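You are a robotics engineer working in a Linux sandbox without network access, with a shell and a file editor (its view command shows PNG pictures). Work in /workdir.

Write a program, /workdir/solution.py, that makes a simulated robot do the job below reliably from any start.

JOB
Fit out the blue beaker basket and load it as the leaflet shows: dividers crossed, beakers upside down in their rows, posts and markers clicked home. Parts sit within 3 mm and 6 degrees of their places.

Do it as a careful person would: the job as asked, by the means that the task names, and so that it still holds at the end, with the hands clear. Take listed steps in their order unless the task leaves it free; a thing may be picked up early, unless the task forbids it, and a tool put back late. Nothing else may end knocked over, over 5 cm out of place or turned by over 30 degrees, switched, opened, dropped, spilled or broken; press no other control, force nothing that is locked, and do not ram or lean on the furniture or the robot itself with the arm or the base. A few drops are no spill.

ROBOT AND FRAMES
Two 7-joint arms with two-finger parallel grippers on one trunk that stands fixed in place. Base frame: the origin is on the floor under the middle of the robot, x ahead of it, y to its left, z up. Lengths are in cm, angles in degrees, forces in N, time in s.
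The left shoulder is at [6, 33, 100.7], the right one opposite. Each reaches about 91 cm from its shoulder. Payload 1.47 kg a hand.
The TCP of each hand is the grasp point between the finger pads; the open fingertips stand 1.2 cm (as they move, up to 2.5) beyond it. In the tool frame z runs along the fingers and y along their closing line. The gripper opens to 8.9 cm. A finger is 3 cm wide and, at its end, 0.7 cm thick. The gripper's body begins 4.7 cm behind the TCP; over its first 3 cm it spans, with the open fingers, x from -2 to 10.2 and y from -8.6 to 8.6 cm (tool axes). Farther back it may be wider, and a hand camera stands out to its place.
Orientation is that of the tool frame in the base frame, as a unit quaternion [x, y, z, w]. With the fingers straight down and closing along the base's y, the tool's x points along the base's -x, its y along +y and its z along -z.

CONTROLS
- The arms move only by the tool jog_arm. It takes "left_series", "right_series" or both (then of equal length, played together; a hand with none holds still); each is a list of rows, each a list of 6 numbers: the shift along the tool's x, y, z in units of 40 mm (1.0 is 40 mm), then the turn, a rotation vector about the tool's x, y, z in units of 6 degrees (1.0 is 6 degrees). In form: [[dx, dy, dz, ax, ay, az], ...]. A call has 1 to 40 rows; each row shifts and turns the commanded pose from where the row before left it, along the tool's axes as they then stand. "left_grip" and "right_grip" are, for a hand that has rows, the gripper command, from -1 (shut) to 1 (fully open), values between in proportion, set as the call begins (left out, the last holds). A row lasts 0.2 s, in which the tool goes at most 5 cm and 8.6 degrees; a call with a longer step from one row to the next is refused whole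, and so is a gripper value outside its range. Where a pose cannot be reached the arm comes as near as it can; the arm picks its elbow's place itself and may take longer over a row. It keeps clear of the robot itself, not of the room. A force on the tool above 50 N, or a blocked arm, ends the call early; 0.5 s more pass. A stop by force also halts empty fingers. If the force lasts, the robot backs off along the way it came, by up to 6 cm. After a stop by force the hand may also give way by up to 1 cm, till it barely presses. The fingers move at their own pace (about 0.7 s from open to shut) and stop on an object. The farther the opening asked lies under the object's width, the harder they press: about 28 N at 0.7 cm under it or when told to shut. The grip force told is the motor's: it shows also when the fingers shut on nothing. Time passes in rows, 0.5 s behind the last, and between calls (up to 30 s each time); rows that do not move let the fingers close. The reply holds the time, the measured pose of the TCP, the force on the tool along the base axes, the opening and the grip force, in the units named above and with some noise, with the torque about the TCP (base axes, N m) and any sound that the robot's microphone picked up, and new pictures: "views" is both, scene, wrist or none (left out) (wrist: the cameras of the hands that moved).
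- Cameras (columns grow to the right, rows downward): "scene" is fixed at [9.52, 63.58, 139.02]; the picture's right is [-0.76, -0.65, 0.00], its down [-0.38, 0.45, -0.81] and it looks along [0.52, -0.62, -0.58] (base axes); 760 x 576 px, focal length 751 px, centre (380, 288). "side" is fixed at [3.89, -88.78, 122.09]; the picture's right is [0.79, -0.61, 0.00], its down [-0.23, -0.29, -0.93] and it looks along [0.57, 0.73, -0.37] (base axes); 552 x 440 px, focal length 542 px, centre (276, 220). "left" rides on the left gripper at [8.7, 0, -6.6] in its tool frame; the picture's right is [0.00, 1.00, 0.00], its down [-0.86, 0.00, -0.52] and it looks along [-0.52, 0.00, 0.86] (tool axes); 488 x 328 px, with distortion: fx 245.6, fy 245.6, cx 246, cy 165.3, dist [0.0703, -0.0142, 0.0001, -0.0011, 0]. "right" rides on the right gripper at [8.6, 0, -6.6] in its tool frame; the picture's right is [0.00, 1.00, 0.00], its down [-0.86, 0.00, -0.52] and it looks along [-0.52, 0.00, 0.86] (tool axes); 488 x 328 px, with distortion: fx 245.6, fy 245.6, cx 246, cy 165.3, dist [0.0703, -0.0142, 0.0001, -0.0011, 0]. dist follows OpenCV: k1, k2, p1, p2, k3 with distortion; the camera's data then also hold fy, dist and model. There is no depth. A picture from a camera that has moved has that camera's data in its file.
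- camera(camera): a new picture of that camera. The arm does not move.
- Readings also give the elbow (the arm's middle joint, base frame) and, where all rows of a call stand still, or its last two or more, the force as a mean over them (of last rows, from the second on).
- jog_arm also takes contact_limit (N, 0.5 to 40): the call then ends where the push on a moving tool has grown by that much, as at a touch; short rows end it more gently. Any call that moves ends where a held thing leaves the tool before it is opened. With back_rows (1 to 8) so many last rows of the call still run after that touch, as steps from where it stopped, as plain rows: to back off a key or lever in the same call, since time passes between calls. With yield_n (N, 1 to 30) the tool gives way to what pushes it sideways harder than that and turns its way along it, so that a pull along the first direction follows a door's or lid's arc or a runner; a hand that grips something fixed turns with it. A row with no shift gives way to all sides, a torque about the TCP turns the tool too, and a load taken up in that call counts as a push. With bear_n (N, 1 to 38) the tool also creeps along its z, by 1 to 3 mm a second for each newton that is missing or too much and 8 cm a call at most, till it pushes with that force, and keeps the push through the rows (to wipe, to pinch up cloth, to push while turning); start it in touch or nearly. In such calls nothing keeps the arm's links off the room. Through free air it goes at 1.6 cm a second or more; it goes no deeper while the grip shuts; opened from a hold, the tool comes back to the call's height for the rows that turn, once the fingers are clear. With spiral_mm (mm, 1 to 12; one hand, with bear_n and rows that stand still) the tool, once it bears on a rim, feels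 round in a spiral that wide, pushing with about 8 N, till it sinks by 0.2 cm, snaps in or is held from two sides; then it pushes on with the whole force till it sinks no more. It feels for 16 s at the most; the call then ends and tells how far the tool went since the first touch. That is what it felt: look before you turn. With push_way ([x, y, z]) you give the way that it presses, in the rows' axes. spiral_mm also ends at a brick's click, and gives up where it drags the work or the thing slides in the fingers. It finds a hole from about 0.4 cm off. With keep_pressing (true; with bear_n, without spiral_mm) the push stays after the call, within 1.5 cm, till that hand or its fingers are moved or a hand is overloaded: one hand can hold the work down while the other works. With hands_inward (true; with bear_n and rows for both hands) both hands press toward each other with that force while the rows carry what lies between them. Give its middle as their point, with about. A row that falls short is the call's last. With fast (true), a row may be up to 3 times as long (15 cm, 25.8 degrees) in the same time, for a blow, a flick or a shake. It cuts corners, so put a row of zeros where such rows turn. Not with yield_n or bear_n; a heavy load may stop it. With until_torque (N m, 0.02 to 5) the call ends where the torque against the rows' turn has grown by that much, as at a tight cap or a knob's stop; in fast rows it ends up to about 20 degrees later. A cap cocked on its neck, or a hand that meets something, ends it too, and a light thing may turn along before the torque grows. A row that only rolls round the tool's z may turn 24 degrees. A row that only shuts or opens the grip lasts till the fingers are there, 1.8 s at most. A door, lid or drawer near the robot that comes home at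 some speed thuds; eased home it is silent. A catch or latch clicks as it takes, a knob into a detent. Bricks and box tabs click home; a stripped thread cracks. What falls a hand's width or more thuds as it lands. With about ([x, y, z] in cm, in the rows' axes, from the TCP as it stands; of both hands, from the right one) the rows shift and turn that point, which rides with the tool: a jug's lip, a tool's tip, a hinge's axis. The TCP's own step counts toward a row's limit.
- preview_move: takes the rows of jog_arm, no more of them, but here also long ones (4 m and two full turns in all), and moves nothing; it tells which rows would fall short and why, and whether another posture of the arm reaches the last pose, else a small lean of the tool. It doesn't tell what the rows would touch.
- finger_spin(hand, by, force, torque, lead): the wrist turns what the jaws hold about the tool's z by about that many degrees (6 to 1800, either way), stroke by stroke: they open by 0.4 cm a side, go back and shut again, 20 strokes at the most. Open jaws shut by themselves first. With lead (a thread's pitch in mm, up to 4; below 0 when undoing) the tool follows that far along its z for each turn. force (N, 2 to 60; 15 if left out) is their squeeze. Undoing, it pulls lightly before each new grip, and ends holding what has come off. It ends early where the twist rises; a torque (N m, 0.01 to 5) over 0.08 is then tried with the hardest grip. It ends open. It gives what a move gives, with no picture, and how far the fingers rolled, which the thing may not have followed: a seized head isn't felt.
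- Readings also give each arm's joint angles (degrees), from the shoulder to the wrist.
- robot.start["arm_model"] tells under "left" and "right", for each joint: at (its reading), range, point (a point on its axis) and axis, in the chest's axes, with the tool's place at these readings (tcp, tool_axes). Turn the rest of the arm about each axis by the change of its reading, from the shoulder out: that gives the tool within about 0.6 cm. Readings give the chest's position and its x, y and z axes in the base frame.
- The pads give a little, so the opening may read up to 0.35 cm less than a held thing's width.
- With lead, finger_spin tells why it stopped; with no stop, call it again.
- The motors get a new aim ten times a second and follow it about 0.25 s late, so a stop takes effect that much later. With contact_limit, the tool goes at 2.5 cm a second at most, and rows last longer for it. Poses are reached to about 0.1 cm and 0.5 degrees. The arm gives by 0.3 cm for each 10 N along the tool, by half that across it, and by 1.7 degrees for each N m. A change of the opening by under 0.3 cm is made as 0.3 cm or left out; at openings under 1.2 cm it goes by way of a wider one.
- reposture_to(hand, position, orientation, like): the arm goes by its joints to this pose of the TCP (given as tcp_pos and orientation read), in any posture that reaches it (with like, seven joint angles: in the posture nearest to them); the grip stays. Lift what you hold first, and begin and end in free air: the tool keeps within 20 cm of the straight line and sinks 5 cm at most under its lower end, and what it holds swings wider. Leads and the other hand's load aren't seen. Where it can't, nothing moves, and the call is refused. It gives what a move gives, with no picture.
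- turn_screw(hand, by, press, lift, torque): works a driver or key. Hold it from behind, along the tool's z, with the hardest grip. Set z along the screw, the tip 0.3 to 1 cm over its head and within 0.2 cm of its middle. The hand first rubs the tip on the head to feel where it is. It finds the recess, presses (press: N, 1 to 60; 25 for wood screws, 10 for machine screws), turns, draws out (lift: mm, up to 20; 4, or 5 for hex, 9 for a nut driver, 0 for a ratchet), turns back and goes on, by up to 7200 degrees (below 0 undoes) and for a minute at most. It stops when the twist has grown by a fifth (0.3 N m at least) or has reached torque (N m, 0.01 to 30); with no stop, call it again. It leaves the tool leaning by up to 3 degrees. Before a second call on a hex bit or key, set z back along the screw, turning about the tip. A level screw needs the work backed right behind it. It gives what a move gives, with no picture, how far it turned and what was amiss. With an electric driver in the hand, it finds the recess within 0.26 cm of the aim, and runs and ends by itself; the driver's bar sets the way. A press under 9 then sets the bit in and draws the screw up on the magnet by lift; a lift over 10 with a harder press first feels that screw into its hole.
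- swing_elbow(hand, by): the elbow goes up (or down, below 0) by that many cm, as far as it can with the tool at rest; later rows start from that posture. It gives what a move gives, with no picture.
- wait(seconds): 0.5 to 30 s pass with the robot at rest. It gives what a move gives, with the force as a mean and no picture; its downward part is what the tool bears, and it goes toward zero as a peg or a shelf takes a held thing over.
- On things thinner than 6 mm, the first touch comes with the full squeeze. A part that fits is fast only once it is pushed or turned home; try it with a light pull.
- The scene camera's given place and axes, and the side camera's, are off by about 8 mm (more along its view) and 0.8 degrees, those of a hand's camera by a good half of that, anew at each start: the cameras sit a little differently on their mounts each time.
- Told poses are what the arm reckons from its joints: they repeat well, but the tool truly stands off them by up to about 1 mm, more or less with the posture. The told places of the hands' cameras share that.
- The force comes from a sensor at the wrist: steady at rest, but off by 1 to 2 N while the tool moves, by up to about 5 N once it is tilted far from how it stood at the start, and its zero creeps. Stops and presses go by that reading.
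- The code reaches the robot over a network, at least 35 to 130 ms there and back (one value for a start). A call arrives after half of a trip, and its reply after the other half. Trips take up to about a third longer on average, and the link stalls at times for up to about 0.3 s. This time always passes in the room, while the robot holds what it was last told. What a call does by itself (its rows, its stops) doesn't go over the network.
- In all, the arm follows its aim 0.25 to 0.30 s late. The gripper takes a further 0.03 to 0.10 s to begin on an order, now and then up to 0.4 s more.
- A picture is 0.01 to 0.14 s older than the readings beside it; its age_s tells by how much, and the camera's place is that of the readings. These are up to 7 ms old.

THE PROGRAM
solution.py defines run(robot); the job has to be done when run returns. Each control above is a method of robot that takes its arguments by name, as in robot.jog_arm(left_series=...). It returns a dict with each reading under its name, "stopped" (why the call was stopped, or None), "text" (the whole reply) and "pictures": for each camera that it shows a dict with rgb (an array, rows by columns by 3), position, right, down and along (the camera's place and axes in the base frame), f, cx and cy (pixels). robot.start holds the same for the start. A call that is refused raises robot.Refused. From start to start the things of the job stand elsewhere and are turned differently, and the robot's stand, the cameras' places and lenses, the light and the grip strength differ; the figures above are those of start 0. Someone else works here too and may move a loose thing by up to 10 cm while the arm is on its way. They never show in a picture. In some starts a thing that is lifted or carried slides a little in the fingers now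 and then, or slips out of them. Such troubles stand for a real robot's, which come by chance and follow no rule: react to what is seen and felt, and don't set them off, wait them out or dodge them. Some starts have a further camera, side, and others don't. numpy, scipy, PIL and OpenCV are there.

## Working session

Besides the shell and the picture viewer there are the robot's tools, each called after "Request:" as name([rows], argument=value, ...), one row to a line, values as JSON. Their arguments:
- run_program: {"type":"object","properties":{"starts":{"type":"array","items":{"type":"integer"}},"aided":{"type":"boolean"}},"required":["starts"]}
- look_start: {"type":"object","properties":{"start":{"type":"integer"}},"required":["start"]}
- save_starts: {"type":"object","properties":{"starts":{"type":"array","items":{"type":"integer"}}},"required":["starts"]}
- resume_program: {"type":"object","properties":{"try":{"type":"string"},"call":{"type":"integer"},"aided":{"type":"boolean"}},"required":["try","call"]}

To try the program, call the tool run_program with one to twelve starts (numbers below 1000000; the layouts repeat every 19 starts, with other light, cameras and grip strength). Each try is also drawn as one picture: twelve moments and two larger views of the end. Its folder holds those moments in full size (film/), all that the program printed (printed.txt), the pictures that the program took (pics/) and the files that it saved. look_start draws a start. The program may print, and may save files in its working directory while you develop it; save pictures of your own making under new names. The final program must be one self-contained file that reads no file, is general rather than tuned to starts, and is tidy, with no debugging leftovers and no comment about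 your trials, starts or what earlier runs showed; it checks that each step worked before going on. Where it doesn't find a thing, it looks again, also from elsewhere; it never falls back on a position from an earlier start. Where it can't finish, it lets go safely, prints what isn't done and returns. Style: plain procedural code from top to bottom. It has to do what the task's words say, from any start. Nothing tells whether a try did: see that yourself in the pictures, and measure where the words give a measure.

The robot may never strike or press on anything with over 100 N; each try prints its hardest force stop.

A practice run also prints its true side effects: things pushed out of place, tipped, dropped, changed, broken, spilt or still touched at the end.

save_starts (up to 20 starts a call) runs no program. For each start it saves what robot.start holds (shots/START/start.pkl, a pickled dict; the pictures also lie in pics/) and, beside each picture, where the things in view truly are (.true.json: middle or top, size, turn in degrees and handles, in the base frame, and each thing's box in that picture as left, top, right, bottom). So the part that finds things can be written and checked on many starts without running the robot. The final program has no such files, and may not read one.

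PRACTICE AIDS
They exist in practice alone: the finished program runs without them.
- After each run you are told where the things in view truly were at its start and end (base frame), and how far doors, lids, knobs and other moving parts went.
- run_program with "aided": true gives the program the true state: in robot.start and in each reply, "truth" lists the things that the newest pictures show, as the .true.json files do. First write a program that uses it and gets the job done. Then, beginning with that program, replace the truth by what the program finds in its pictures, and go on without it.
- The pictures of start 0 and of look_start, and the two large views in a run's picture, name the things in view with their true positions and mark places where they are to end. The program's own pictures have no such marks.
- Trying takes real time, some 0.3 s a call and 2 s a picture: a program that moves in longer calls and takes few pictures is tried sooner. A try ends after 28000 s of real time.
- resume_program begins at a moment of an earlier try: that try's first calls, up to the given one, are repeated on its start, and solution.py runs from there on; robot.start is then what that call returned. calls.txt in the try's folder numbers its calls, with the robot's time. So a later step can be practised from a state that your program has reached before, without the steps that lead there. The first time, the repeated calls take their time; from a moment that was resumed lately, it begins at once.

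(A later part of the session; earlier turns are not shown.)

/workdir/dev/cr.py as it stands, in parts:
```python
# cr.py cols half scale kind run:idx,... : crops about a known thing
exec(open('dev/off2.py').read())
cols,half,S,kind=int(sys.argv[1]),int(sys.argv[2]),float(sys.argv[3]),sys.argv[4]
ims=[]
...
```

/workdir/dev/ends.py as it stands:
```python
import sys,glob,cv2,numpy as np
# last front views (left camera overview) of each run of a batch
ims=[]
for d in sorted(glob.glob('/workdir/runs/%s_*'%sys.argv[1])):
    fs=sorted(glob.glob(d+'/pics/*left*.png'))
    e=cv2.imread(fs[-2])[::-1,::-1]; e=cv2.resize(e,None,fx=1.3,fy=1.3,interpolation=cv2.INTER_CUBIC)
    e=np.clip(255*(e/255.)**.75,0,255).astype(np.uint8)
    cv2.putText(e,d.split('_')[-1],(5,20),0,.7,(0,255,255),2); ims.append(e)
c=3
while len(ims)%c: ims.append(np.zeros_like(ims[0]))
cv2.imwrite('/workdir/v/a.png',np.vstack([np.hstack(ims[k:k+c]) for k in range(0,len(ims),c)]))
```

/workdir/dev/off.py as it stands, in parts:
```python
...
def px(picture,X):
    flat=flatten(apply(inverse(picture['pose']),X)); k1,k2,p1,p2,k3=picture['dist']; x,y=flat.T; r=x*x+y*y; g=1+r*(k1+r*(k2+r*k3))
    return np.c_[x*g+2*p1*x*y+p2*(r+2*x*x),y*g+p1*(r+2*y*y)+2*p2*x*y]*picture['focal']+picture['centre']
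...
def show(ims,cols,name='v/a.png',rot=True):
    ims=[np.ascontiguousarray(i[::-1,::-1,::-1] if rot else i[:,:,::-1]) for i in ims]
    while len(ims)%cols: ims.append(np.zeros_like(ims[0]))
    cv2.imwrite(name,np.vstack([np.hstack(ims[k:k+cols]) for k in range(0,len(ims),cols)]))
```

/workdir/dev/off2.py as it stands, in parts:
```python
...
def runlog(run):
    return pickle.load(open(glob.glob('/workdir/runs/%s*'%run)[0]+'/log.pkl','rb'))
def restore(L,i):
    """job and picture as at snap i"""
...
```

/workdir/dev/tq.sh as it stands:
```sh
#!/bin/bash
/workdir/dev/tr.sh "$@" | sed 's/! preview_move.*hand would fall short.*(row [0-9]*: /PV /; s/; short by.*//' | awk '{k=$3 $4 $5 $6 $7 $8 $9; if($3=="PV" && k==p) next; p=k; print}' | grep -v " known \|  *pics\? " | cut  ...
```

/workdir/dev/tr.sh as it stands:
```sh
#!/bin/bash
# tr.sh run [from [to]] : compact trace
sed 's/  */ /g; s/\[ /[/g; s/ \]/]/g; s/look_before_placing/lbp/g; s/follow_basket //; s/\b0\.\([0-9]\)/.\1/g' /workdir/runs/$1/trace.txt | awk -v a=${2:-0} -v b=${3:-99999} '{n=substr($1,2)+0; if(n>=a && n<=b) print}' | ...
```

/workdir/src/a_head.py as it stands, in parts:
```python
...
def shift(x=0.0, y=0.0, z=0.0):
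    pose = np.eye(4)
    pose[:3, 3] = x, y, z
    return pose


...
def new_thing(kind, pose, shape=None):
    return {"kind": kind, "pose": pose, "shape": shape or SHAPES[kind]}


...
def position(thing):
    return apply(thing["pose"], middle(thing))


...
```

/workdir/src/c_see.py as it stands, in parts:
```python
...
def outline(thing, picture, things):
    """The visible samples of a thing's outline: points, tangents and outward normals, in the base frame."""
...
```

```bash
cd /workdir; python dev/ends.py 018; for r in 49 28; do echo == $r; grep "SAY\|TROUBLE\|NO VIEW\|  travel\|FORGET\|TAKE .*marker\|fallen\|settled" runs/018_start$r/trace.txt | cut -c1-180; done
```

```text
== 49
[43 69s]  FORGET survey orange marker [48.1 40.6 75.2]
[43 69s]   settled [56.72 24.59 75.44] [0.43 0.09 0.9 ] 
[43 69s]  FORGET survey green marker [56.9 24.6 75.3]
[43 69s] fallen orange marker pics [0, 1, 2, 3, 4, 5, 6, 7, 8, 9, 10] near [48.1 40.6 75.2] 200
[54 118s] fallen orange marker pics [11, 12, 13, 7] near [48.8 36.4 82.4] 4.2
[54 118s]   settled [48.17 40.68 75.05] [0. 0. 1.] 
[54 118s] fallen green marker pics [0, 1, 2, 3, 4, 5, 6, 7, 8, 9, 10] near [56.9 24.6 75.3] 200
[78 178s] fallen green marker pics [14, 15, 16, 17, 2, 3, 5] near [56.7 24.6 75.4] 4.2
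[78 178s]   settled [56.75 24.61 75.37] [0.43 0.09 0.9 ] 
[503 844s] TAKE orange marker left tilt 9->10 yaw -150->-180 w 2.0 cost 2.1(0.5) from [48.2 40.7 75. ] to [53.3 -6.9 77. ]
[524 881s] TAKE green marker left tilt 16->10 yaw -179->-180 w 2.0 cost 1.8(0.5) from [56.8 24.6 75.4] to [53.1  7.  77. ]
[568 956s]  TROUBLE put no click
[568 956s] SAY green marker: no click
[568 956s]  FORGET recover green marker [53.2  7.2 78.1]
[605 1042s] fallen green marker pics [85, 86, 87, 88, 81, 82, 83, 84] near [53.2  7.2 78.1] 22
[628 1090s] fallen green marker pics [89, 90, 91, 92, 85, 86, 87] near [51.6  6.5 75.4] 4.2
[628 1090s]   settled [51.78  6.6  75.02] [-0.99  0.16  0.  ] 
[628 1090s] TAKE green marker right tilt 50->40 yaw -9->-180 w 2.0 cost 5.8(0.5) from [51.8  6.6 75. ] to [53.8  6.9 77. ]
[669 1169s]  TROUBLE put no click
[669 1169s] SAY green marker: no click
[669 1169s]  FORGET recover green marker [53.8  6.3 78.1]
[707 1253s] fallen green marker pics [102, 103, 104, 105, 98, 99, 100, 101] near [53.8  6.3 78.1] 22
[730 1301s] fallen green marker pics [106, 107, 108, 109, 102, 103, 104] near [50.3  5.6 75.3] 4.2
[730 1301s]   settled [50.38  5.62 75.17] [ 0. -0. -1.] 
[730 1301s] TAKE green marker right tilt 59->30 yaw 20->-30 w 2.0 cost 5.2(0.9) from [50.4  5.6 75.2] to [ 60.6 -20.1  74.9]
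[751 1347s]  TROUBLE set_down laid down
[751 1347s] SAY green marker: laid down
[751 1347s]  FORGET recover green marker [ 59.5 -19.5  75. ]
[781 1405s] fallen green marker pics [116, 117, 118, 119, 112, 113, 114, 115] near [ 59.5 -19.5  75. ] 22
[804 1454s] fallen green marker pics [120, 121, 122, 123, 116, 117, 118] near [ 59.4 -19.6  75. ] 4.2
[804 1454s]   settled [ 59.41 -19.52  75.09] [-0.87  0.49  0.  ] 
[804 1454s] TAKE green marker right tilt 0->0 yaw -30->-30 w 2.0 cost 1.2(0.0) from [ 59.4 -19.5  75.1] to [ 65.6 -25.1  74.9]
[822 1486s]  TROUBLE set_down laid down
[822 1486s] SAY green marker: laid down
[822 1486s]  FORGET recover green marker [ 64.7 -24.5  75.1]
[853 1552s] fallen green marker pics [130, 131, 132, 133, 126, 127, 128, 129] near [ 64.7 -24.5  75.1] 22
[876 1604s] fallen green marker pics [134, 135, 136, 137, 130, 131, 132] near [ 64.6 -24.4  75.2] 4.2
[876 1604s]   settled [ 64.71 -24.54  75.12] [-0.87  0.5   0.  ] 
[876 1604s] TAKE green marker left tilt 35->54 yaw 150->1 w 2.0 cost 5.6(0.5) from [ 64.7 -24.5  75.1] to [53.9  6.3 77. ]
[921 1702s] SAY The basket is fitted out and loaded.
== 28
[43 71s]   settled [31.57 41.88 75.12] [0. 0. 1.] 
[43 71s]   settled [42.69 30.61 75.07] [0.99 0.14 0.  ] 
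[43 71s]  FORGET survey green marker [42.6 30.5 75.2]
[43 71s] fallen green marker pics [0, 1, 2, 3, 4, 5, 6, 7, 8, 9, 10] near [42.6 30.5 75.2] 200
[60 134s] fallen green marker pics [11, 12, 13, 0, 1, 2] near [42.7 30.6 75.1] 4.2
[60 134s]   settled [42.69 30.61 75.1 ] [1.   0.08 0.  ] 
[465 768s] TAKE orange marker left tilt 9->10 yaw -10->-180 w 2.0 cost 2.7(0.5) from [31.6 41.9 75.1] to [38.2  2.8 77. ]
[487 811s] TAKE green marker left tilt 0->0 yaw -175->-30 w 2.0 cost 2.7(0.4) from [42.7 30.6 75.1] to [49.6 39.  75.4]
[503 844s]  TROUBLE set_down laid down
[503 844s] SAY green marker: laid down
[503 844s]  FORGET recover green marker [48.7 39.5 75.5]
[535 912s] fallen green marker pics [73, 74, 75, 69, 70, 71, 72] near [48.7 39.5 75.5] 22
[551 948s] fallen green marker pics [76, 77, 78, 73, 74, 75] near [48.9 39.5 75.4] 4.2
[551 948s]   settled [48.79 39.53 75.57] [-0.86  0.52  0.  ] 
[551 948s] TAKE green marker left tilt 44->45 yaw 149->20 w 2.0 cost 5.2(0.5) from [48.8 39.5 75.6] to [38.3 16.8 77. ]
[634 1086s] SAY The basket is fitted out and loaded.
```

View /workdir/v/a.png

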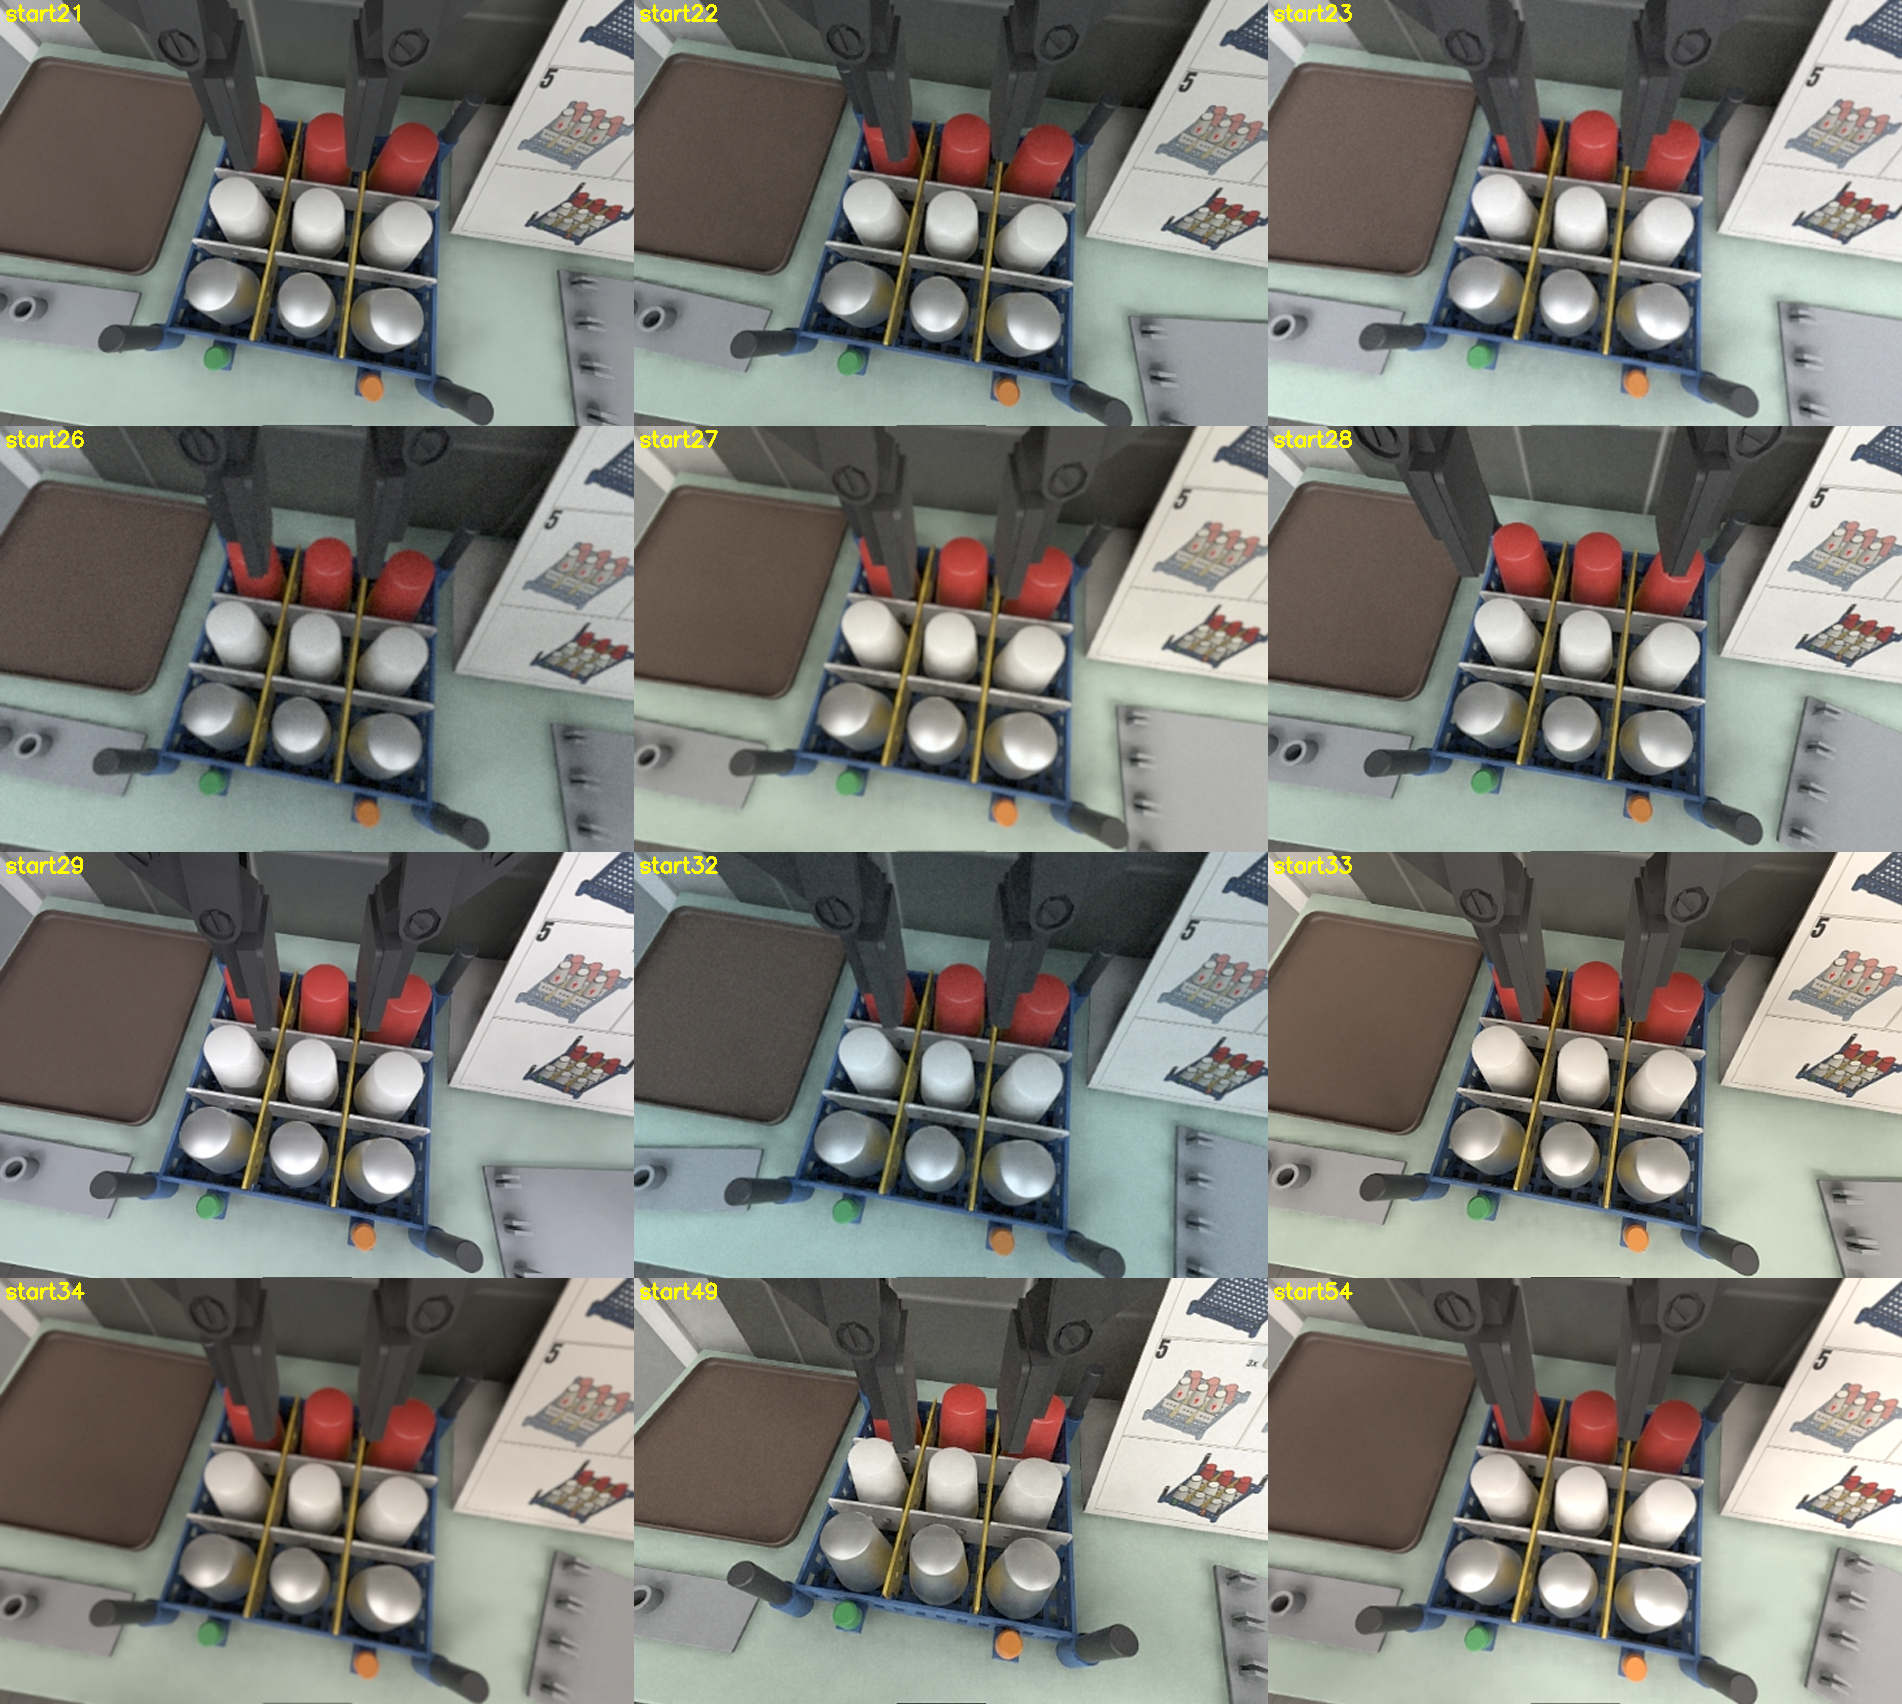

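```bash
cd /workdir && dev/tq.sh 018_start49 524 570 | cut -c1-150; dev/tq.sh 018_start49 628 670 | cut -c1-150; grep "  pic " runs/018_start49/trace.txt | tail -32 | tr '\n' ';'
```

```text
[524 881s] done put None
[524 881s] WORK green marker 1
[524 881s] TAKE green marker left tilt 16->10 yaw -179->-180 w 2.0 cost 1.8(.5) from [56.8 24.6 75.4] to [53.1 7. 77.]
[531 892s] fit take green marker q .70 [-.05 .03 -.02 .21 .3 -.03] 
[533 898s] grip l 1.96 27.9
[537 902s] fit basket q .65 [.04 .07 0. 0. 0. .02] T [-.01 .11 -.05] tilt 0/0
[537 902s] fit measure_in_hand green marker q .49 [-.02 -.01 .18 -.03 1. .02] 
[537 902s] fit measure_in_hand green marker q .71 [-.06 -0. .28 .01 -1.65 .01] 
[542 907s] fit basket q .77 [-.03 -.06 0. 0. 0. -.08] T [-.04 .04 -.05] tilt 0/0
[542 907s] fit measure_in_hand green marker q .55 [-.03 -.01 .2 -.01 .02 .03] 
[543 911s] glide lead l 10 err [.02 .15 .02] F [.3 -1. -.3] w 1.96
[544 913s] glide click_home l err [-.03 .18 .02] F [.3 -.9 -.5] w 1.96
[545 914s] glide click_home l err [0. .11 .21] F [-1.7 .2 3.8] w 1.96
[546 916s] glide click_home l err [.04 .11 .64] F [-4.6 .5 12.2] w 1.96
[547 917s] glide click_home l err [.17 .08 .52] F [.5 -.7 9.4] w 1.96
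[547 917s] SEAT False off [.02 .04 -.95] F [.5 -.7 9.4] []
[551 920s] fit basket q .79 [-0. .09 0. 0. 0. -.26] T [-.04 .04 -.05] tilt 0/0
[554 928s] fit measure_in_hand green marker q .42 [.04 -.01 .6 -.02 -.16 .02] 
[554 928s] fit measure_in_hand green marker q .33 [.06 -.01 -.01 -.03 -.22 .03] 
[555 932s] glide lead l 10 err [-.02 .09 -.06] F [.5 -.6 -.5] w 1.96
[556 934s] glide click_home l err [-.05 .11 .37] F [-3.5 1. 9.] w 1.96
[557 935s] glide click_home l err [.05 .07 .79] F [-5. 2.3 16.1] w 1.96
[558 937s] glide click_home l err [.06 -.05 .43] F [-1. -1.6 7.9] w 1.96
[559 938s] glide click_home l err [.1 -.01 .83] F [-5.4 1.1 17.5] w 1.96
[560 940s] glide click_home l err [.28 -.07 1.11] F [-4.3 1.2 22.4] w 1.96
[561 941s] glide click_home l err [.4 -.11 1.41] F [-2.6 1. 26.] w 1.96
[561 941s] SEAT False off [-.15 -.02 -.92] F [-2.6 1. 26.] []
[565 947s] grip l .0 23.0
[567 955s] glide press_home l 35 err [.53 -.08 1.83] F [-6.6 1.9 32.3] w .0
[568 956s] done press_home False
[568 956s] TROUBLE put no click
[568 956s] SAY green marker: no click
[568 956s] FORGET recover green marker [53.2 7.2 78.1]
[628 1090s] .93 [51.8 6.6 75.] [-.99 .15 -.03] 
[628 1090s] .93 [51.8 6.6 75.] [-.99 .15 0.] 
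[628 1090s] .93 [51.8 6.6 75.] [-.99 .15 0.] 
[628 1090s] fit settle green marker q .92 [0. -0. .03 0. 0. 5.67] 
[628 1090s] settled [51.78 6.6 75.02] [-.99 .16 0.] 
[628 1090s] WORK green marker 2
[628 1090s] TAKE green marker right tilt 50->40 yaw -9->-180 w 2.0 cost 5.8(.5) from [51.8 6.6 75.] to [53.8 6.9 77.]
[637 1114s] fit take green marker q .82 [-.24 -.02 -.01 -.07 -.26 0.] 
[638 1119s] glide take r 4 STOP err [.11 .04 .29] F [.7 -.3 1.2] w 3.15
[639 1120s] grip r 1.99 28.1
[646 1133s] fit basket q .70 [.17 -.43 0. 0. 0. .89] T [-.05 -.06 -.05] tilt 0/0
[646 1133s] fit measure_in_hand green marker q .48 [-.39 0. .14 -0. .07 -0.] 
[646 1133s] fit measure_in_hand green marker q .60 [.05 .01 -0. -.02 4.23 -.02] 
[647 1138s] glide lead r 10 err [.03 .33 .59] F [1.8 .4 8.7] w 1.99
[647 1138s] SEAT False off [.07 .37 .94] F [1.8 .4 8.7] []
[651 1140s] fit basket q .68 [0. .01 0. 0. 0. -.03] T [-.05 -.05 -.05] tilt 0/0
[651 1140s] fit measure_in_hand green marker q .47 [-.02 0. .05 -0. .13 -0.] 
[651 1140s] fit measure_in_hand green marker q .54 [-0. .02 .07 -.02 4.75 -.06] 
[652 1145s] glide lead r 10 STOP err [-.06 .25 .63] F [1. .7 1.4] w 1.99
[652 1145s] SEAT False off [-.04 .28 .95] F [1. .7 1.4] []
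[655 1146s] fit basket q .70 [-.01 -.02 0. 0. 0. .06] T [-.06 -.07 -.05] tilt 0/0
[658 1151s] fit measure_in_hand green marker q .59 [-.68 0. -.13 -.01 2.48 -.01] 
[659 1155s] glide lead r 10 err [.02 -.09 .47] F [-1.3 -2.9 8.1] w 1.99
[660 1157s] glide click_home r err [-.19 .01 .59] F [-3.5 -2.5 9.3] w 1.99
[661 1158s] glide click_home r err [-.22 .15 .76] F [-5. -2.3 11.9] w 1.96
[662 1160s] glide click_home r err [-.18 .23 .72] F [-2.6 -.5 9.6] w 1.96
[663 1161s] glide click_home r err [-.25 .14 .41] F [-3.8 -1.6 7.8] w 1.96
[663 1161s] SEAT False off [-.68 -.16 -1.09] F [-3.8 -1.6 7.8] []
[667 1167s] grip r .0 22.5
[668 1168s] ! jog_arm {'right hand out of reach, approached as far as the arm can': 'row 6 (row 6: the arm would meet the other arm
[668 1168s] glide press_home r STOP err [-.76 -.13 -.17] F [-.2 -1. -.1] w .0
[669 1169s] ! jog_arm {'right hand out of reach, approached as far as the arm can': 'row 1 (row 1: the arm would meet the other arm
[669 1169s] glide press_home r STOP err [-.02 -.01 -3.97] F [.4 -.9 .1] w .0
[669 1169s] done press_home False
[669 1169s] TROUBLE put no click
[669 1169s] SAY green marker: no click
[669 1169s] FORGET recover green marker [53.8 6.3 78.1]
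[397 686s]   pic 60 right look_before_placing;[400 691s]   pic 61 left look_before_placing;[406 697s]   pic 62 right look_before_placing;[409 698s]   pic 63 left look_before_placing;[415 706s]   pic 64 right look_before_placing;[418 707s]   pic 65 left look_before_placing;[436 738s]   pic 66 left take;[444 751s]   pic 67 left look_before_placing;[448 755s]   pic 68 left look_before_placing;[463 778s]   pic 69 left take;[472 794s]   pic 70 left look_before_placing;[476 798s]   pic 71 left look_before_placing;[490 820s]   pic 72 left take;[496 832s]   pic 73 left look_before_placing;[510 856s]   pic 74 left take;[517 868s]   pic 75 left look_before_placing;[531 892s]   pic 76 left take;[537 902s]   pic 77 left look_before_placing;[542 907s]   pic 78 left look_before_placing;[551 920s]   pic 79 left look_before_placing;[554 928s]   pic 80 right look_before_placing;[637 1114s]   pic 93 right take;[646 1133s]   pic 94 right look_before_placing;[651 1140s]   pic 95 right look_before_placing;[655 1146s]   pic 96 right look_before_placing;[658 1151s]   pic 97 left look_before_placing;[740 1325s]   pic 110 right take;[748 1340s]   pic 111 right set_down;[811 1468s]   pic 124 right take;[819 1480s]   pic 125 right set_down;[886 1633s]   pic 138 left take;[894 1650s]   pic 139 left look_before_placing;
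```

```bash
cd /workdir && cat dev/cr.py | head -30; cat > dev/u24.py <<'EOF'
exec(open('dev/off2.py').read())
L=runlog(sys.argv[1]); kind=sys.argv[2]; ims=[]
for i in eval(sys.argv[3]):
    job,p=restore(L,i); job2,_=restore(L,min(i+1,len(L[2])-1))
    t=[t for t in job['things'] if t['kind']==kind]
    t=t[0] if t else new_thing(kind,job['basket']['pose']@shift(-14,7,3))
    S=5; im=cv2.resize(np.clip(255*(np.clip(p['rgb'],0,255)/255)**.6,0,255).astype(np.uint8),None,fx=S,fy=S,interpolation=cv2.INTER_CUBIC)
    P=outline(t,p,[])[0]
    for u,v in (px(p,P)+.5)*S-.5: cv2.circle(im,(int(u),int(v)),1,(255,0,255),-1)
    u,v=((px(p,position(t)[None])[0]+.5)*S).astype(int); im=cv2.copyMakeBorder(im,200,200,200,200,0)[max(v,0):max(v,0)+400,max(u,0):max(u,0)+400]
    im=np.ascontiguousarray(im[::-1,::-1]); cv2.putText(im,str(i),(5,20),0,.7,(255,255,0),2); ims.append(im)
show(ims,4,rot=False)
EOF
python dev/u24.py 018_start49 "green marker" "[76,77,78,79,80,85,93,94,95,96,97,139]"
```

```text
# cr.py cols half scale kind run:idx,... : crops about a known thing
exec(open('dev/off2.py').read())
cols,half,S,kind=int(sys.argv[1]),int(sys.argv[2]),float(sys.argv[3]),sys.argv[4]
ims=[]
for a in sys.argv[5:]:
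    run,idx=a.split(':'); L=runlog(run)
    for i in eval('['+idx+']'):
        job,p=restore(L,i)
        ts=[t for t in job['things'] if kind in t['kind']]
        t=min(ts,key=lambda t:np.linalg.norm(position(t)-p['pose'][:3,3]))
        u,v=px(p,position(t)[None])[0].round().astype(int)
        im=np.pad(np.clip(p['rgb'],0,255).astype(np.uint8),((200,200),(200,200),(0,0)))[200+v-half:200+v+half,200+u-half:200+u+half]
        im=cv2.resize(im,None,fx=S,fy=S,interpolation=cv2.INTER_CUBIC)[::-1,::-1].copy()
        cv2.putText(im,'%s %d'%(run[9:],i),(4,14),0,.45,(0,255,255),1); ims.append(im[::-1,::-1])
show(ims,cols)
```

View /workdir/v/a.png

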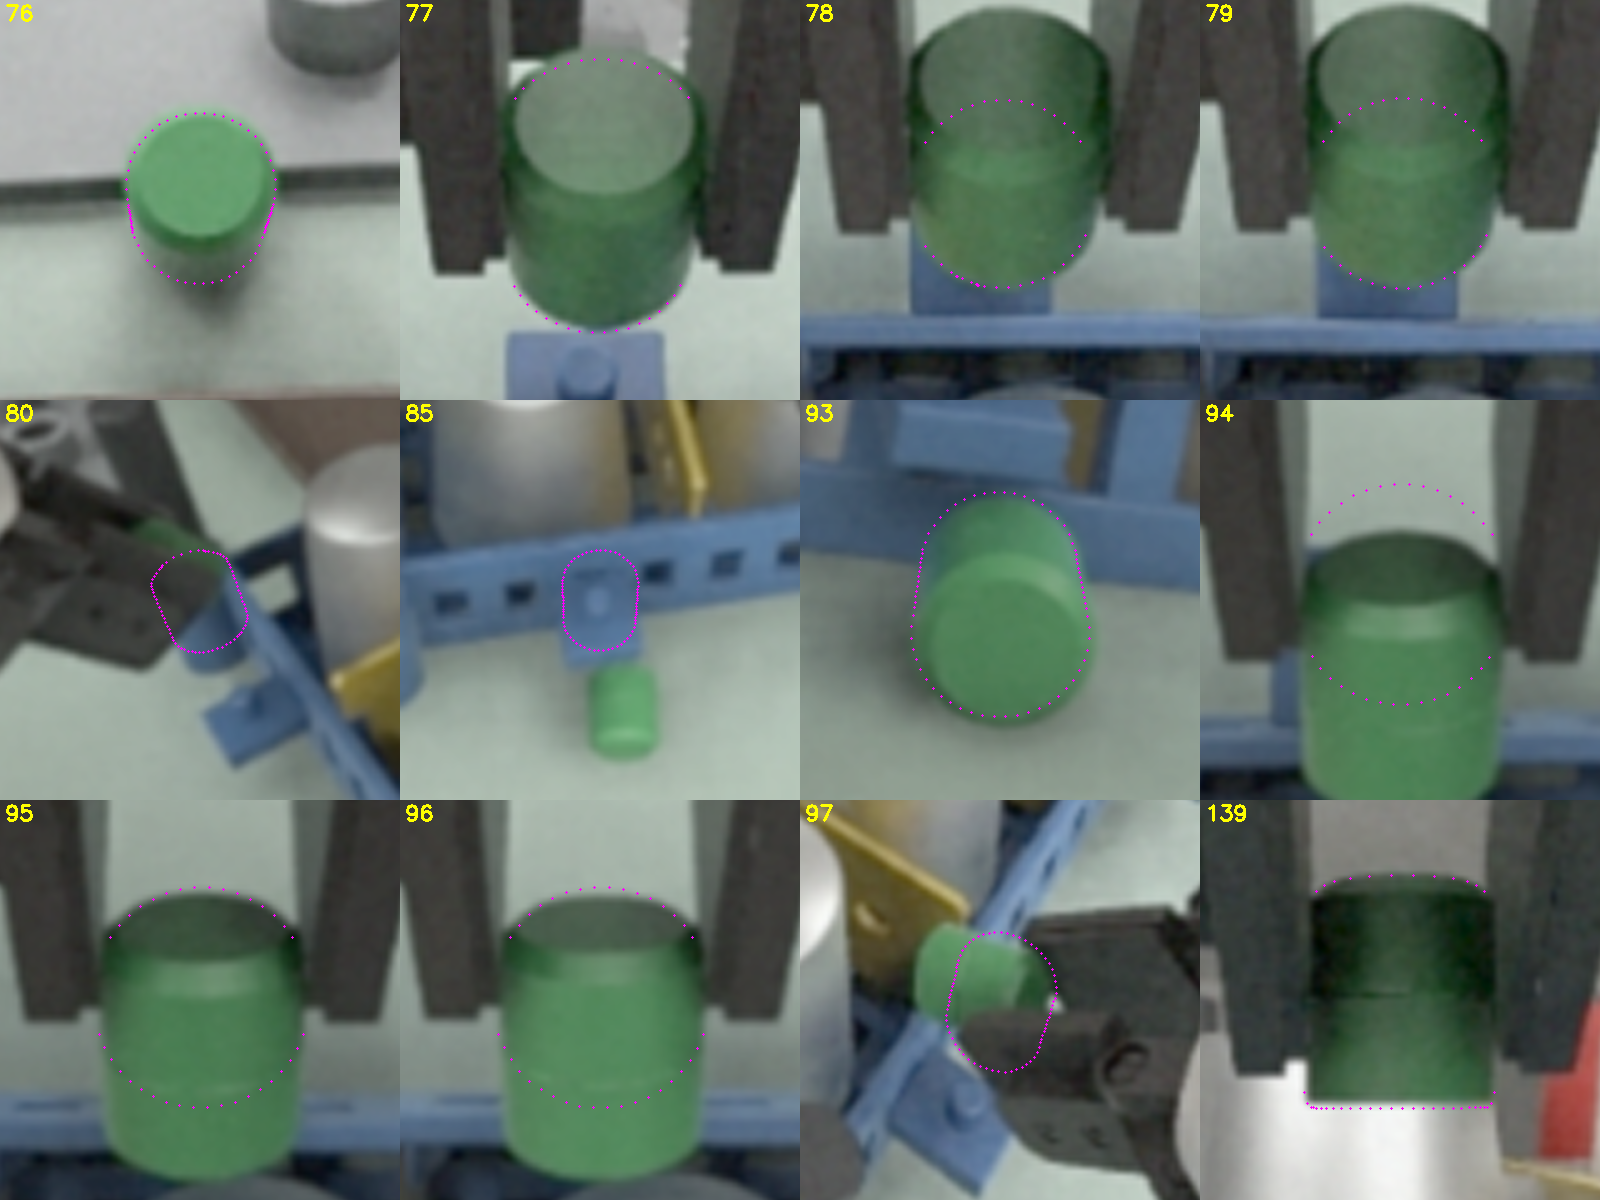

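```bash
cd /workdir && cat src/c_see.py; sed -n '/^def best_pose/,/^def basket_in/p' src/d_find.py | head -40; grep -n "^def " src/d_find.py
```

```text
# ---------------------------------------------------------------- pictures

# Pictures are balanced so that the table has this colour. A kind's colours are a box in the space of
# log(red / green), log(blue / green) and log(brightness).
TABLE_RGB = (150.0, 170.0, 155.0)
COLOURS = {
    "basket": ((-1.0, 0.25, 3.0), (-0.2, 0.9, 5.2)),
    "red beaker": ((0.42, -0.25, 3.3), (2.0, 0.15, 5.2)),
    "white beaker": ((-0.06, -0.12, 4.8), (0.12, 0.03, 6.0)),
    "steel beaker": ((-0.2, -0.12, 3.7), (0.3, 0.25, 5.5)),
    "white divider": ((-0.05, -0.45, 4.25), (0.14, 0.03, 6.0)),
    "yellow divider": ((0.07, -2.2, 3.8), (0.24, -0.55, 5.4)),
    "post": ((-0.1, -0.1, 3.0), (0.08, 0.1, 4.3)),
    "orange marker": ((0.33, -1.2, 3.0), (0.75, -0.33, 5.3)),
    "green marker": ((-1.3, -0.8, 2.7), (-0.38, -0.26, 5.1)),
    "table": ((-0.22, -0.16, 4.3), (-0.09, -0.03, 5.6)),
    "fingers": ((-0.15, -0.15, 2.3), (0.15, 0.15, 4.1)),
    "leaflet": ((-0.05, -0.2, 4.8), (0.15, 0.02, 6.0)),
    "rack": ((-0.07, -0.03, 4.4), (0.0, 0.03, 5.3)),
    "holder": ((-0.07, -0.03, 4.4), (0.0, 0.03, 5.3)),
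    "tray": ((0.1, -0.18, 3.4), (0.2, -0.08, 4.5)),
}
FINEST = 13.0
SCENERY = ("table", "wall", "blanket")


def told_pose(shot):
    pose = shift(*shot["position"])
    pose[:3, :3] = Rotation.from_matrix(np.array([shot["right"], shot["down"], shot["along"]]).T).as_matrix()
    return pose


def new_picture(job, camera, shot):
    picture = {"camera": camera, "raw": cv2.GaussianBlur(shot["rgb"].astype(np.float32), (0, 0), 0.6),
               "focal": np.array([shot["f"], shot.get("fy", shot["f"])]), "centre": np.array([shot["cx"], shot["cy"]]),
               "dist": shot.get("dist", np.zeros(5)), "pose": told_pose(shot), "own": []}
    if camera in HANDS:
        picture["tool"] = tool(job, camera)
        picture["own"] = [new_thing("fingers", picture["tool"], finger_shape(round(opening(job, camera), 1)))]
    develop(job, picture)
    return picture


def develop(job, picture):
    """Apply what is known of a picture's camera: its colour balance and its place on the hand."""
    picture["rgb"] = picture["raw"] * np.float32(job["balance"].get(picture["camera"], 1.0))
    if "tool" in picture:
        picture["pose"] = picture["tool"] @ job["mount"][picture["camera"]]


def snap(job, camera):
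    reply = note(job, job["robot"].camera(camera=camera))
    return new_picture(job, camera, reply["pictures"][camera])


def flatten(points):
    """Points in a camera's frame, projected onto the plane at distance 1."""
    return points[..., :2] / np.where(points[..., 2:] > 1, points[..., 2:], 1e-3)


def colours(picture, flat, image="rgb"):
    """The colours at some projected points; NaN outside the picture."""
    k1, k2, p1, p2, k3 = picture["dist"]
    x, y = np.clip(flat.reshape(-1, 2), -1.3, 1.3).T
    r = x * x + y * y
    swell = 1 + r * (k1 + r * (k2 + r * k3))
    bent = np.c_[x * swell + 2 * p1 * x * y + p2 * (r + 2 * x * x), y * swell + p1 * (r + 2 * y * y) + 2 * p2 * x * y]
    pixels = np.zeros((len(x) // 1000 + 1, 1000, 2), np.float32)
    pixels.reshape(-1, 2)[:len(x)] = bent * picture["focal"] + picture["centre"]
    found = cv2.remap(picture[image], pixels, None, cv2.INTER_LINEAR, borderValue=(np.nan,) * 3)
    return found.reshape(-1, 3)[:len(x)].reshape(flat.shape[:-1] + (3,))


def colours_at(picture, points, image="rgb"):
    return colours(picture, flatten(apply(inverse(picture["pose"]), points)), image)


def tint(rgb):
    red, green, blue = np.moveaxis(np.log(rgb + 10), -1, 0)
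    return np.stack([red - green, blue - green, np.log(rgb.mean(-1) + 10)], -1)


def likeness(kind, rgb):
    """From 0 to 1, how well some colours suit a kind of thing."""
    low, high = COLOURS[kind]
    tints = tint(rgb)
    excess = np.maximum(np.maximum(low - tints, tints - high), 0) / (0.07, 0.07, 0.2)
    return np.nan_to_num(1 / (1 + (excess ** 2).sum(-1)))


def contrast(first, second):
    """From 0 to 1, how clearly two colours differ; a change of hue counts for more than a shadow."""
    step = (((tint(first) - tint(second)) * (2.0, 2.0, 1.0)) ** 2).sum(-1)
    return np.nan_to_num(step / (step + 0.04))


def hidden(points, picture, things, owners=None):
    """Which points are covered by the camera's own fingers or by things. A solid doesn't cover what it owns."""
    covered = np.zeros(len(points), bool)
    eye = picture["pose"][:3, 3]
    for thing in things + picture["own"]:
        if thing["kind"] in SCENERY:
            continue
        margin = 0.15 if any(thing is own for own in picture["own"]) else 0.08
        to_local = inverse(thing["pose"])
        local, local_eye = apply(to_local, points), apply(to_local, eye)
        sight = unit(local - local_eye)
        for part in thing["shape"]:
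            to_centre = (part["low"] + part["high"]) / 2 - local_eye
            radius = np.linalg.norm(part["high"] - part["low"]) / 2 + margin
            near = ~covered & (to_centre @ to_centre - (sight @ to_centre) ** 2 < radius ** 2)
            near = np.flatnonzero(near if owners is None else near & (owners != id(part)))
            if len(near):
                at_point = local[near] @ part["planes"][:, :3].T + part["planes"][:, 3] - margin
                at_eye = part["planes"][:, :3] @ local_eye + part["planes"][:, 3] - margin
                crossing = at_point / (at_point - at_eye + 1e-12)
                enters = np.where(at_point > 0, np.where(at_eye > 0, np.inf, crossing), 0).max(1)
                leaves = np.where((at_point <= 0) & (at_eye > 0), crossing, 1).min(1)
                covered[near] = enters < leaves
    return covered


def silhouettes(edges, eyes):
    """Which edge samples lie on a solid's outline from which eye, and the outward normal there."""
    point, _, first, second = np.moveaxis(edges, 1, 0)
    facing_first = eyes @ first.T - (point * first).sum(1)
    facing_second = eyes @ second.T - (point * second).sum(1)
    eye, sample = np.nonzero(facing_first * facing_second < 0)
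    outward = (np.abs(facing_second[eye, sample, None]) * first[sample]
               + np.abs(facing_first[eye, sample, None]) * second[sample])
    return eye, sample, unit(outward)


def outline(thing, picture, things):
    """The visible samples of a thing's outline: points, tangents and outward normals, in the base frame."""
    edges = np.concatenate([part["edges"] for part in thing["shape"]])
    owners = np.concatenate([np.full(len(part["edges"]), id(part)) for part in thing["shape"]])
    _, sample, outward = silhouettes(edges, apply(inverse(thing["pose"]), picture["pose"][:3, 3])[None])
    points = apply(thing["pose"], edges[sample, 0])
    seen = np.isfinite(colours_at(picture, points)[:, 0])
    seen[seen] = ~hidden(points[seen], picture, without(things, thing))
    seen[seen] = ~hidden(points[seen], {**picture, "own": []}, [thing], owners[sample][seen])
    axes = thing["pose"][:3, :3].T
    return points[seen], edges[sample[seen], 1] @ axes, outward[seen] @ axes


def measure(thing, picture, things, reach):
    """Find the edge near each sample of a thing's outline. Gives the samples' points, their outward normals scaled
    to pixels per cm, how many pixels outward the edge lies, and how good an edge it is. Near things are read
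    in coarser pixels, FINEST to a cm."""
    points, tangents, outward = outline(thing, picture, things)
    local = apply(inverse(picture["pose"]), points)
    flat, focal = flatten(local), np.minimum(picture["focal"][0], FINEST * local[:, 2])
    normal = (outward @ picture["pose"][:3, :3])[:, :2]
    scale = focal / (local[:, 2] * np.linalg.norm(normal, axis=1))
    along = flatten(local + 0.1 * tangents @ picture["pose"][:3, :3]) - flat
    steps = np.arange(-reach - 2, reach + 2.1, 0.5)
    line = flat[:, None] + (unit(normal) / focal[:, None])[:, None] * steps[:, None]
    profile = np.mean([colours(picture, line + k * along[:, None]) for k in (-1, 0, 1)], 0)
    slope = np.nan_to_num(np.linalg.norm(profile[:, 4:] - profile[:, :-4], axis=2))
    before, peak, after = slope[:, 1:-3], slope[:, 2:-2], slope[:, 3:-1]
    inner, outer = profile[:, :-8], profile[:, 8:]
    good = (peak > before) * (peak >= after) * likeness(thing["kind"], inner) * contrast(inner, outer) * peak / (peak + 5)
    offsets = steps[4:-4] + 0.25 * (after - before) / np.maximum(2 * peak - before - after, 1e-6)
    best = np.arange(len(points)), (good / (1 + (steps[4:-4] / reach) ** 2 * 3)).argmax(1)
    return points, outward * scale[:, None], np.clip(offsets[best], -reach, reach), good[best]


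def solve(rows, offsets, weights, spread, drift, width):
    """A robust least-squares step for some parameters, each held to its first value by its spread."""
    free = spread > 0
    rows, stiffness = rows[:, free], 1 / spread[free] ** 2
    step = np.zeros(free.sum())
    for _ in range(6):
        trust = weights / (1 + ((offsets - rows @ step) / width) ** 2) ** 2
        step = np.linalg.solve((rows.T * trust) @ rows + np.diag(stiffness),
                               (rows.T * trust) @ offsets - stiffness * drift[free])
    whole = np.zeros(len(spread))
    whole[free] = step
    return whole


def leverage(frame, points, normals):
    """How the outline's offsets change with a shift and a turn (in degrees) along a frame's axes."""
    normals = normals @ frame[:3, :3]
    return np.c_[normals, np.radians(np.cross(apply(inverse(frame), points), normals))]


def fit(thing, pictures, things, spread, reaches=(5, 3, 2, 2), frame=None):
    """Move a thing until its outline lies on the pictures' edges. `spread` tells how far it may be expected to shift
    and turn along the axes of `frame` (the base's axes at its middle, if left out). Gives the quality of the match."""
    frame = shift(*apply(thing["pose"], middle(thing))) if frame is None else frame
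    first, drift = thing["pose"], np.zeros(6)
    for reach in reaches:
        points, normals, offsets, good = map(np.concatenate, zip(*[measure(thing, p, things, reach) for p in pictures]))
        drift += solve(leverage(frame, points, normals), offsets, good, np.array(spread, float), drift, 0.45 * reach)
        thing["pose"] = frame @ nudge(drift) @ inverse(frame) @ first
    return quality(thing, pictures, things)


def quality(thing, pictures, things):
    """The share of a thing's visible outline that lies on a good edge."""
    _, _, offsets, good = map(np.concatenate, zip(*[measure(thing, p, things, 2) for p in pictures]))
    return float((np.minimum(good / 0.5, 1) / (1 + (offsets / 1.2) ** 4)).sum() / (len(good) + 8))


def evidence(thing, poses, pictures, things, probe):
    """For each of many poses, how well the pictures show the thing there: its colour `probe` cm inside
    the outline, and another colour as far outside."""
    edges = np.concatenate([part["edges"] for part in thing["shape"]])
    edges = edges[np.random.default_rng(0).permutation(len(edges))[:300]]
    total, views = np.zeros(len(poses)), np.zeros(len(poses))
    centres = poses[:, :3, :3] @ middle(thing) + poses[:, :3, 3]
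    for picture in pictures:
        seen = np.isfinite(colours_at(picture, centres)[:, 0])
        seen[seen] = ~hidden(centres[seen], picture, things)
        seen = np.flatnonzero(seen)
        for chunk in np.array_split(seen, len(seen) // 3000 + 1) if len(seen) else ():
            local = inverse(picture["pose"]) @ poses[chunk]
            eye, sample, outward = silhouettes(edges, -np.einsum("nij,ni->nj", local[:, :3, :3], local[:, :3, 3]))
            sparse = sample < len(edges) * 40 * len(chunk) / len(sample)
            eye, sample, outward = eye[sparse], sample[sparse], outward[sparse]
            inner, outer = (colours(picture, flatten(np.einsum("nij,nj->ni", local[eye, :3, :3], edges[sample, 0] + k * outward)
                                                     + local[eye, :3, 3])) for k in (-probe, probe))
            value = likeness(thing["kind"], inner) * contrast(inner, outer)
            shown = np.bincount(eye, np.isfinite(inner[:, 0]), len(chunk)) / np.maximum(np.bincount(eye, None, len(chunk)), 1)
            total[chunk] += np.bincount(eye, value, len(chunk)) / np.maximum(np.bincount(eye, None, len(chunk)), 1)
            views[chunk] += shown
    return total / (views + 0.5)


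def around(pose, half, step, turns=(0,), rises=(0,)):
    """Poses on a level grid about a pose, each turned about the vertical and raised in several ways."""
    line = np.arange(-round(half / step), round(half / step) + 1) * step
    shifts = np.array(list(itertools.product(line, line, rises)))
    poses = np.tile([turn("z", angle) @ pose for angle in turns], (len(shifts), 1, 1, 1))
    poses[:, :, :3, 3] = (pose[:3, 3] + shifts)[:, None]
    return poses.reshape(-1, 4, 4)


def peaks(poses, scores, apart, count):
    """The best few of some poses, no two of them closer than `apart`."""
    scores, found = scores.copy(), []
    while len(found) < count and len(scores) and scores.max() > 0:
        found.append(poses[scores.argmax()])
        scores[np.linalg.norm(poses[:, :3, 3] - found[-1][:3, 3], axis=1) < apart] = 0
    return found


def best_pose(thing, poses, pictures, things, probe):
    return poses[evidence(thing, poses, pictures, things, probe).argmax()]
12:def rough_basket(pictures):
18:def basket_in(picture, guess):
27:def balance_colours(job, basket, pictures):
36:def seat_camera(job, hand, pictures):
52:def calibrate(job, sightings):
72:def find_scenery(basket, pictures):
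83:def on_table(job, step, rise):
90:def stand_under(parts):
98:def body_likeness(thing, pictures, things, image="rgb"):
107:def search_upright(job, kind, pictures, count, least):
138:def rate_pixels(job, kind, picture):
159:def rate_space(job, pictures, near, radius):
177:def jostle(poses, centre, count, distance, angle, chance):
183:def best_of_each_spot(poses, centre, scores, each, count):
193:def search_fallen(job, kind, pictures, near, radius):
229:def slots_shown(divider, pictures, things):
243:def hole_shown(marker, picture, things):
255:def marker_mark(marker, pose, pictures, things):
264:def settle(thing, pictures, things):
279:def showing(thing, pictures, things, least):
```

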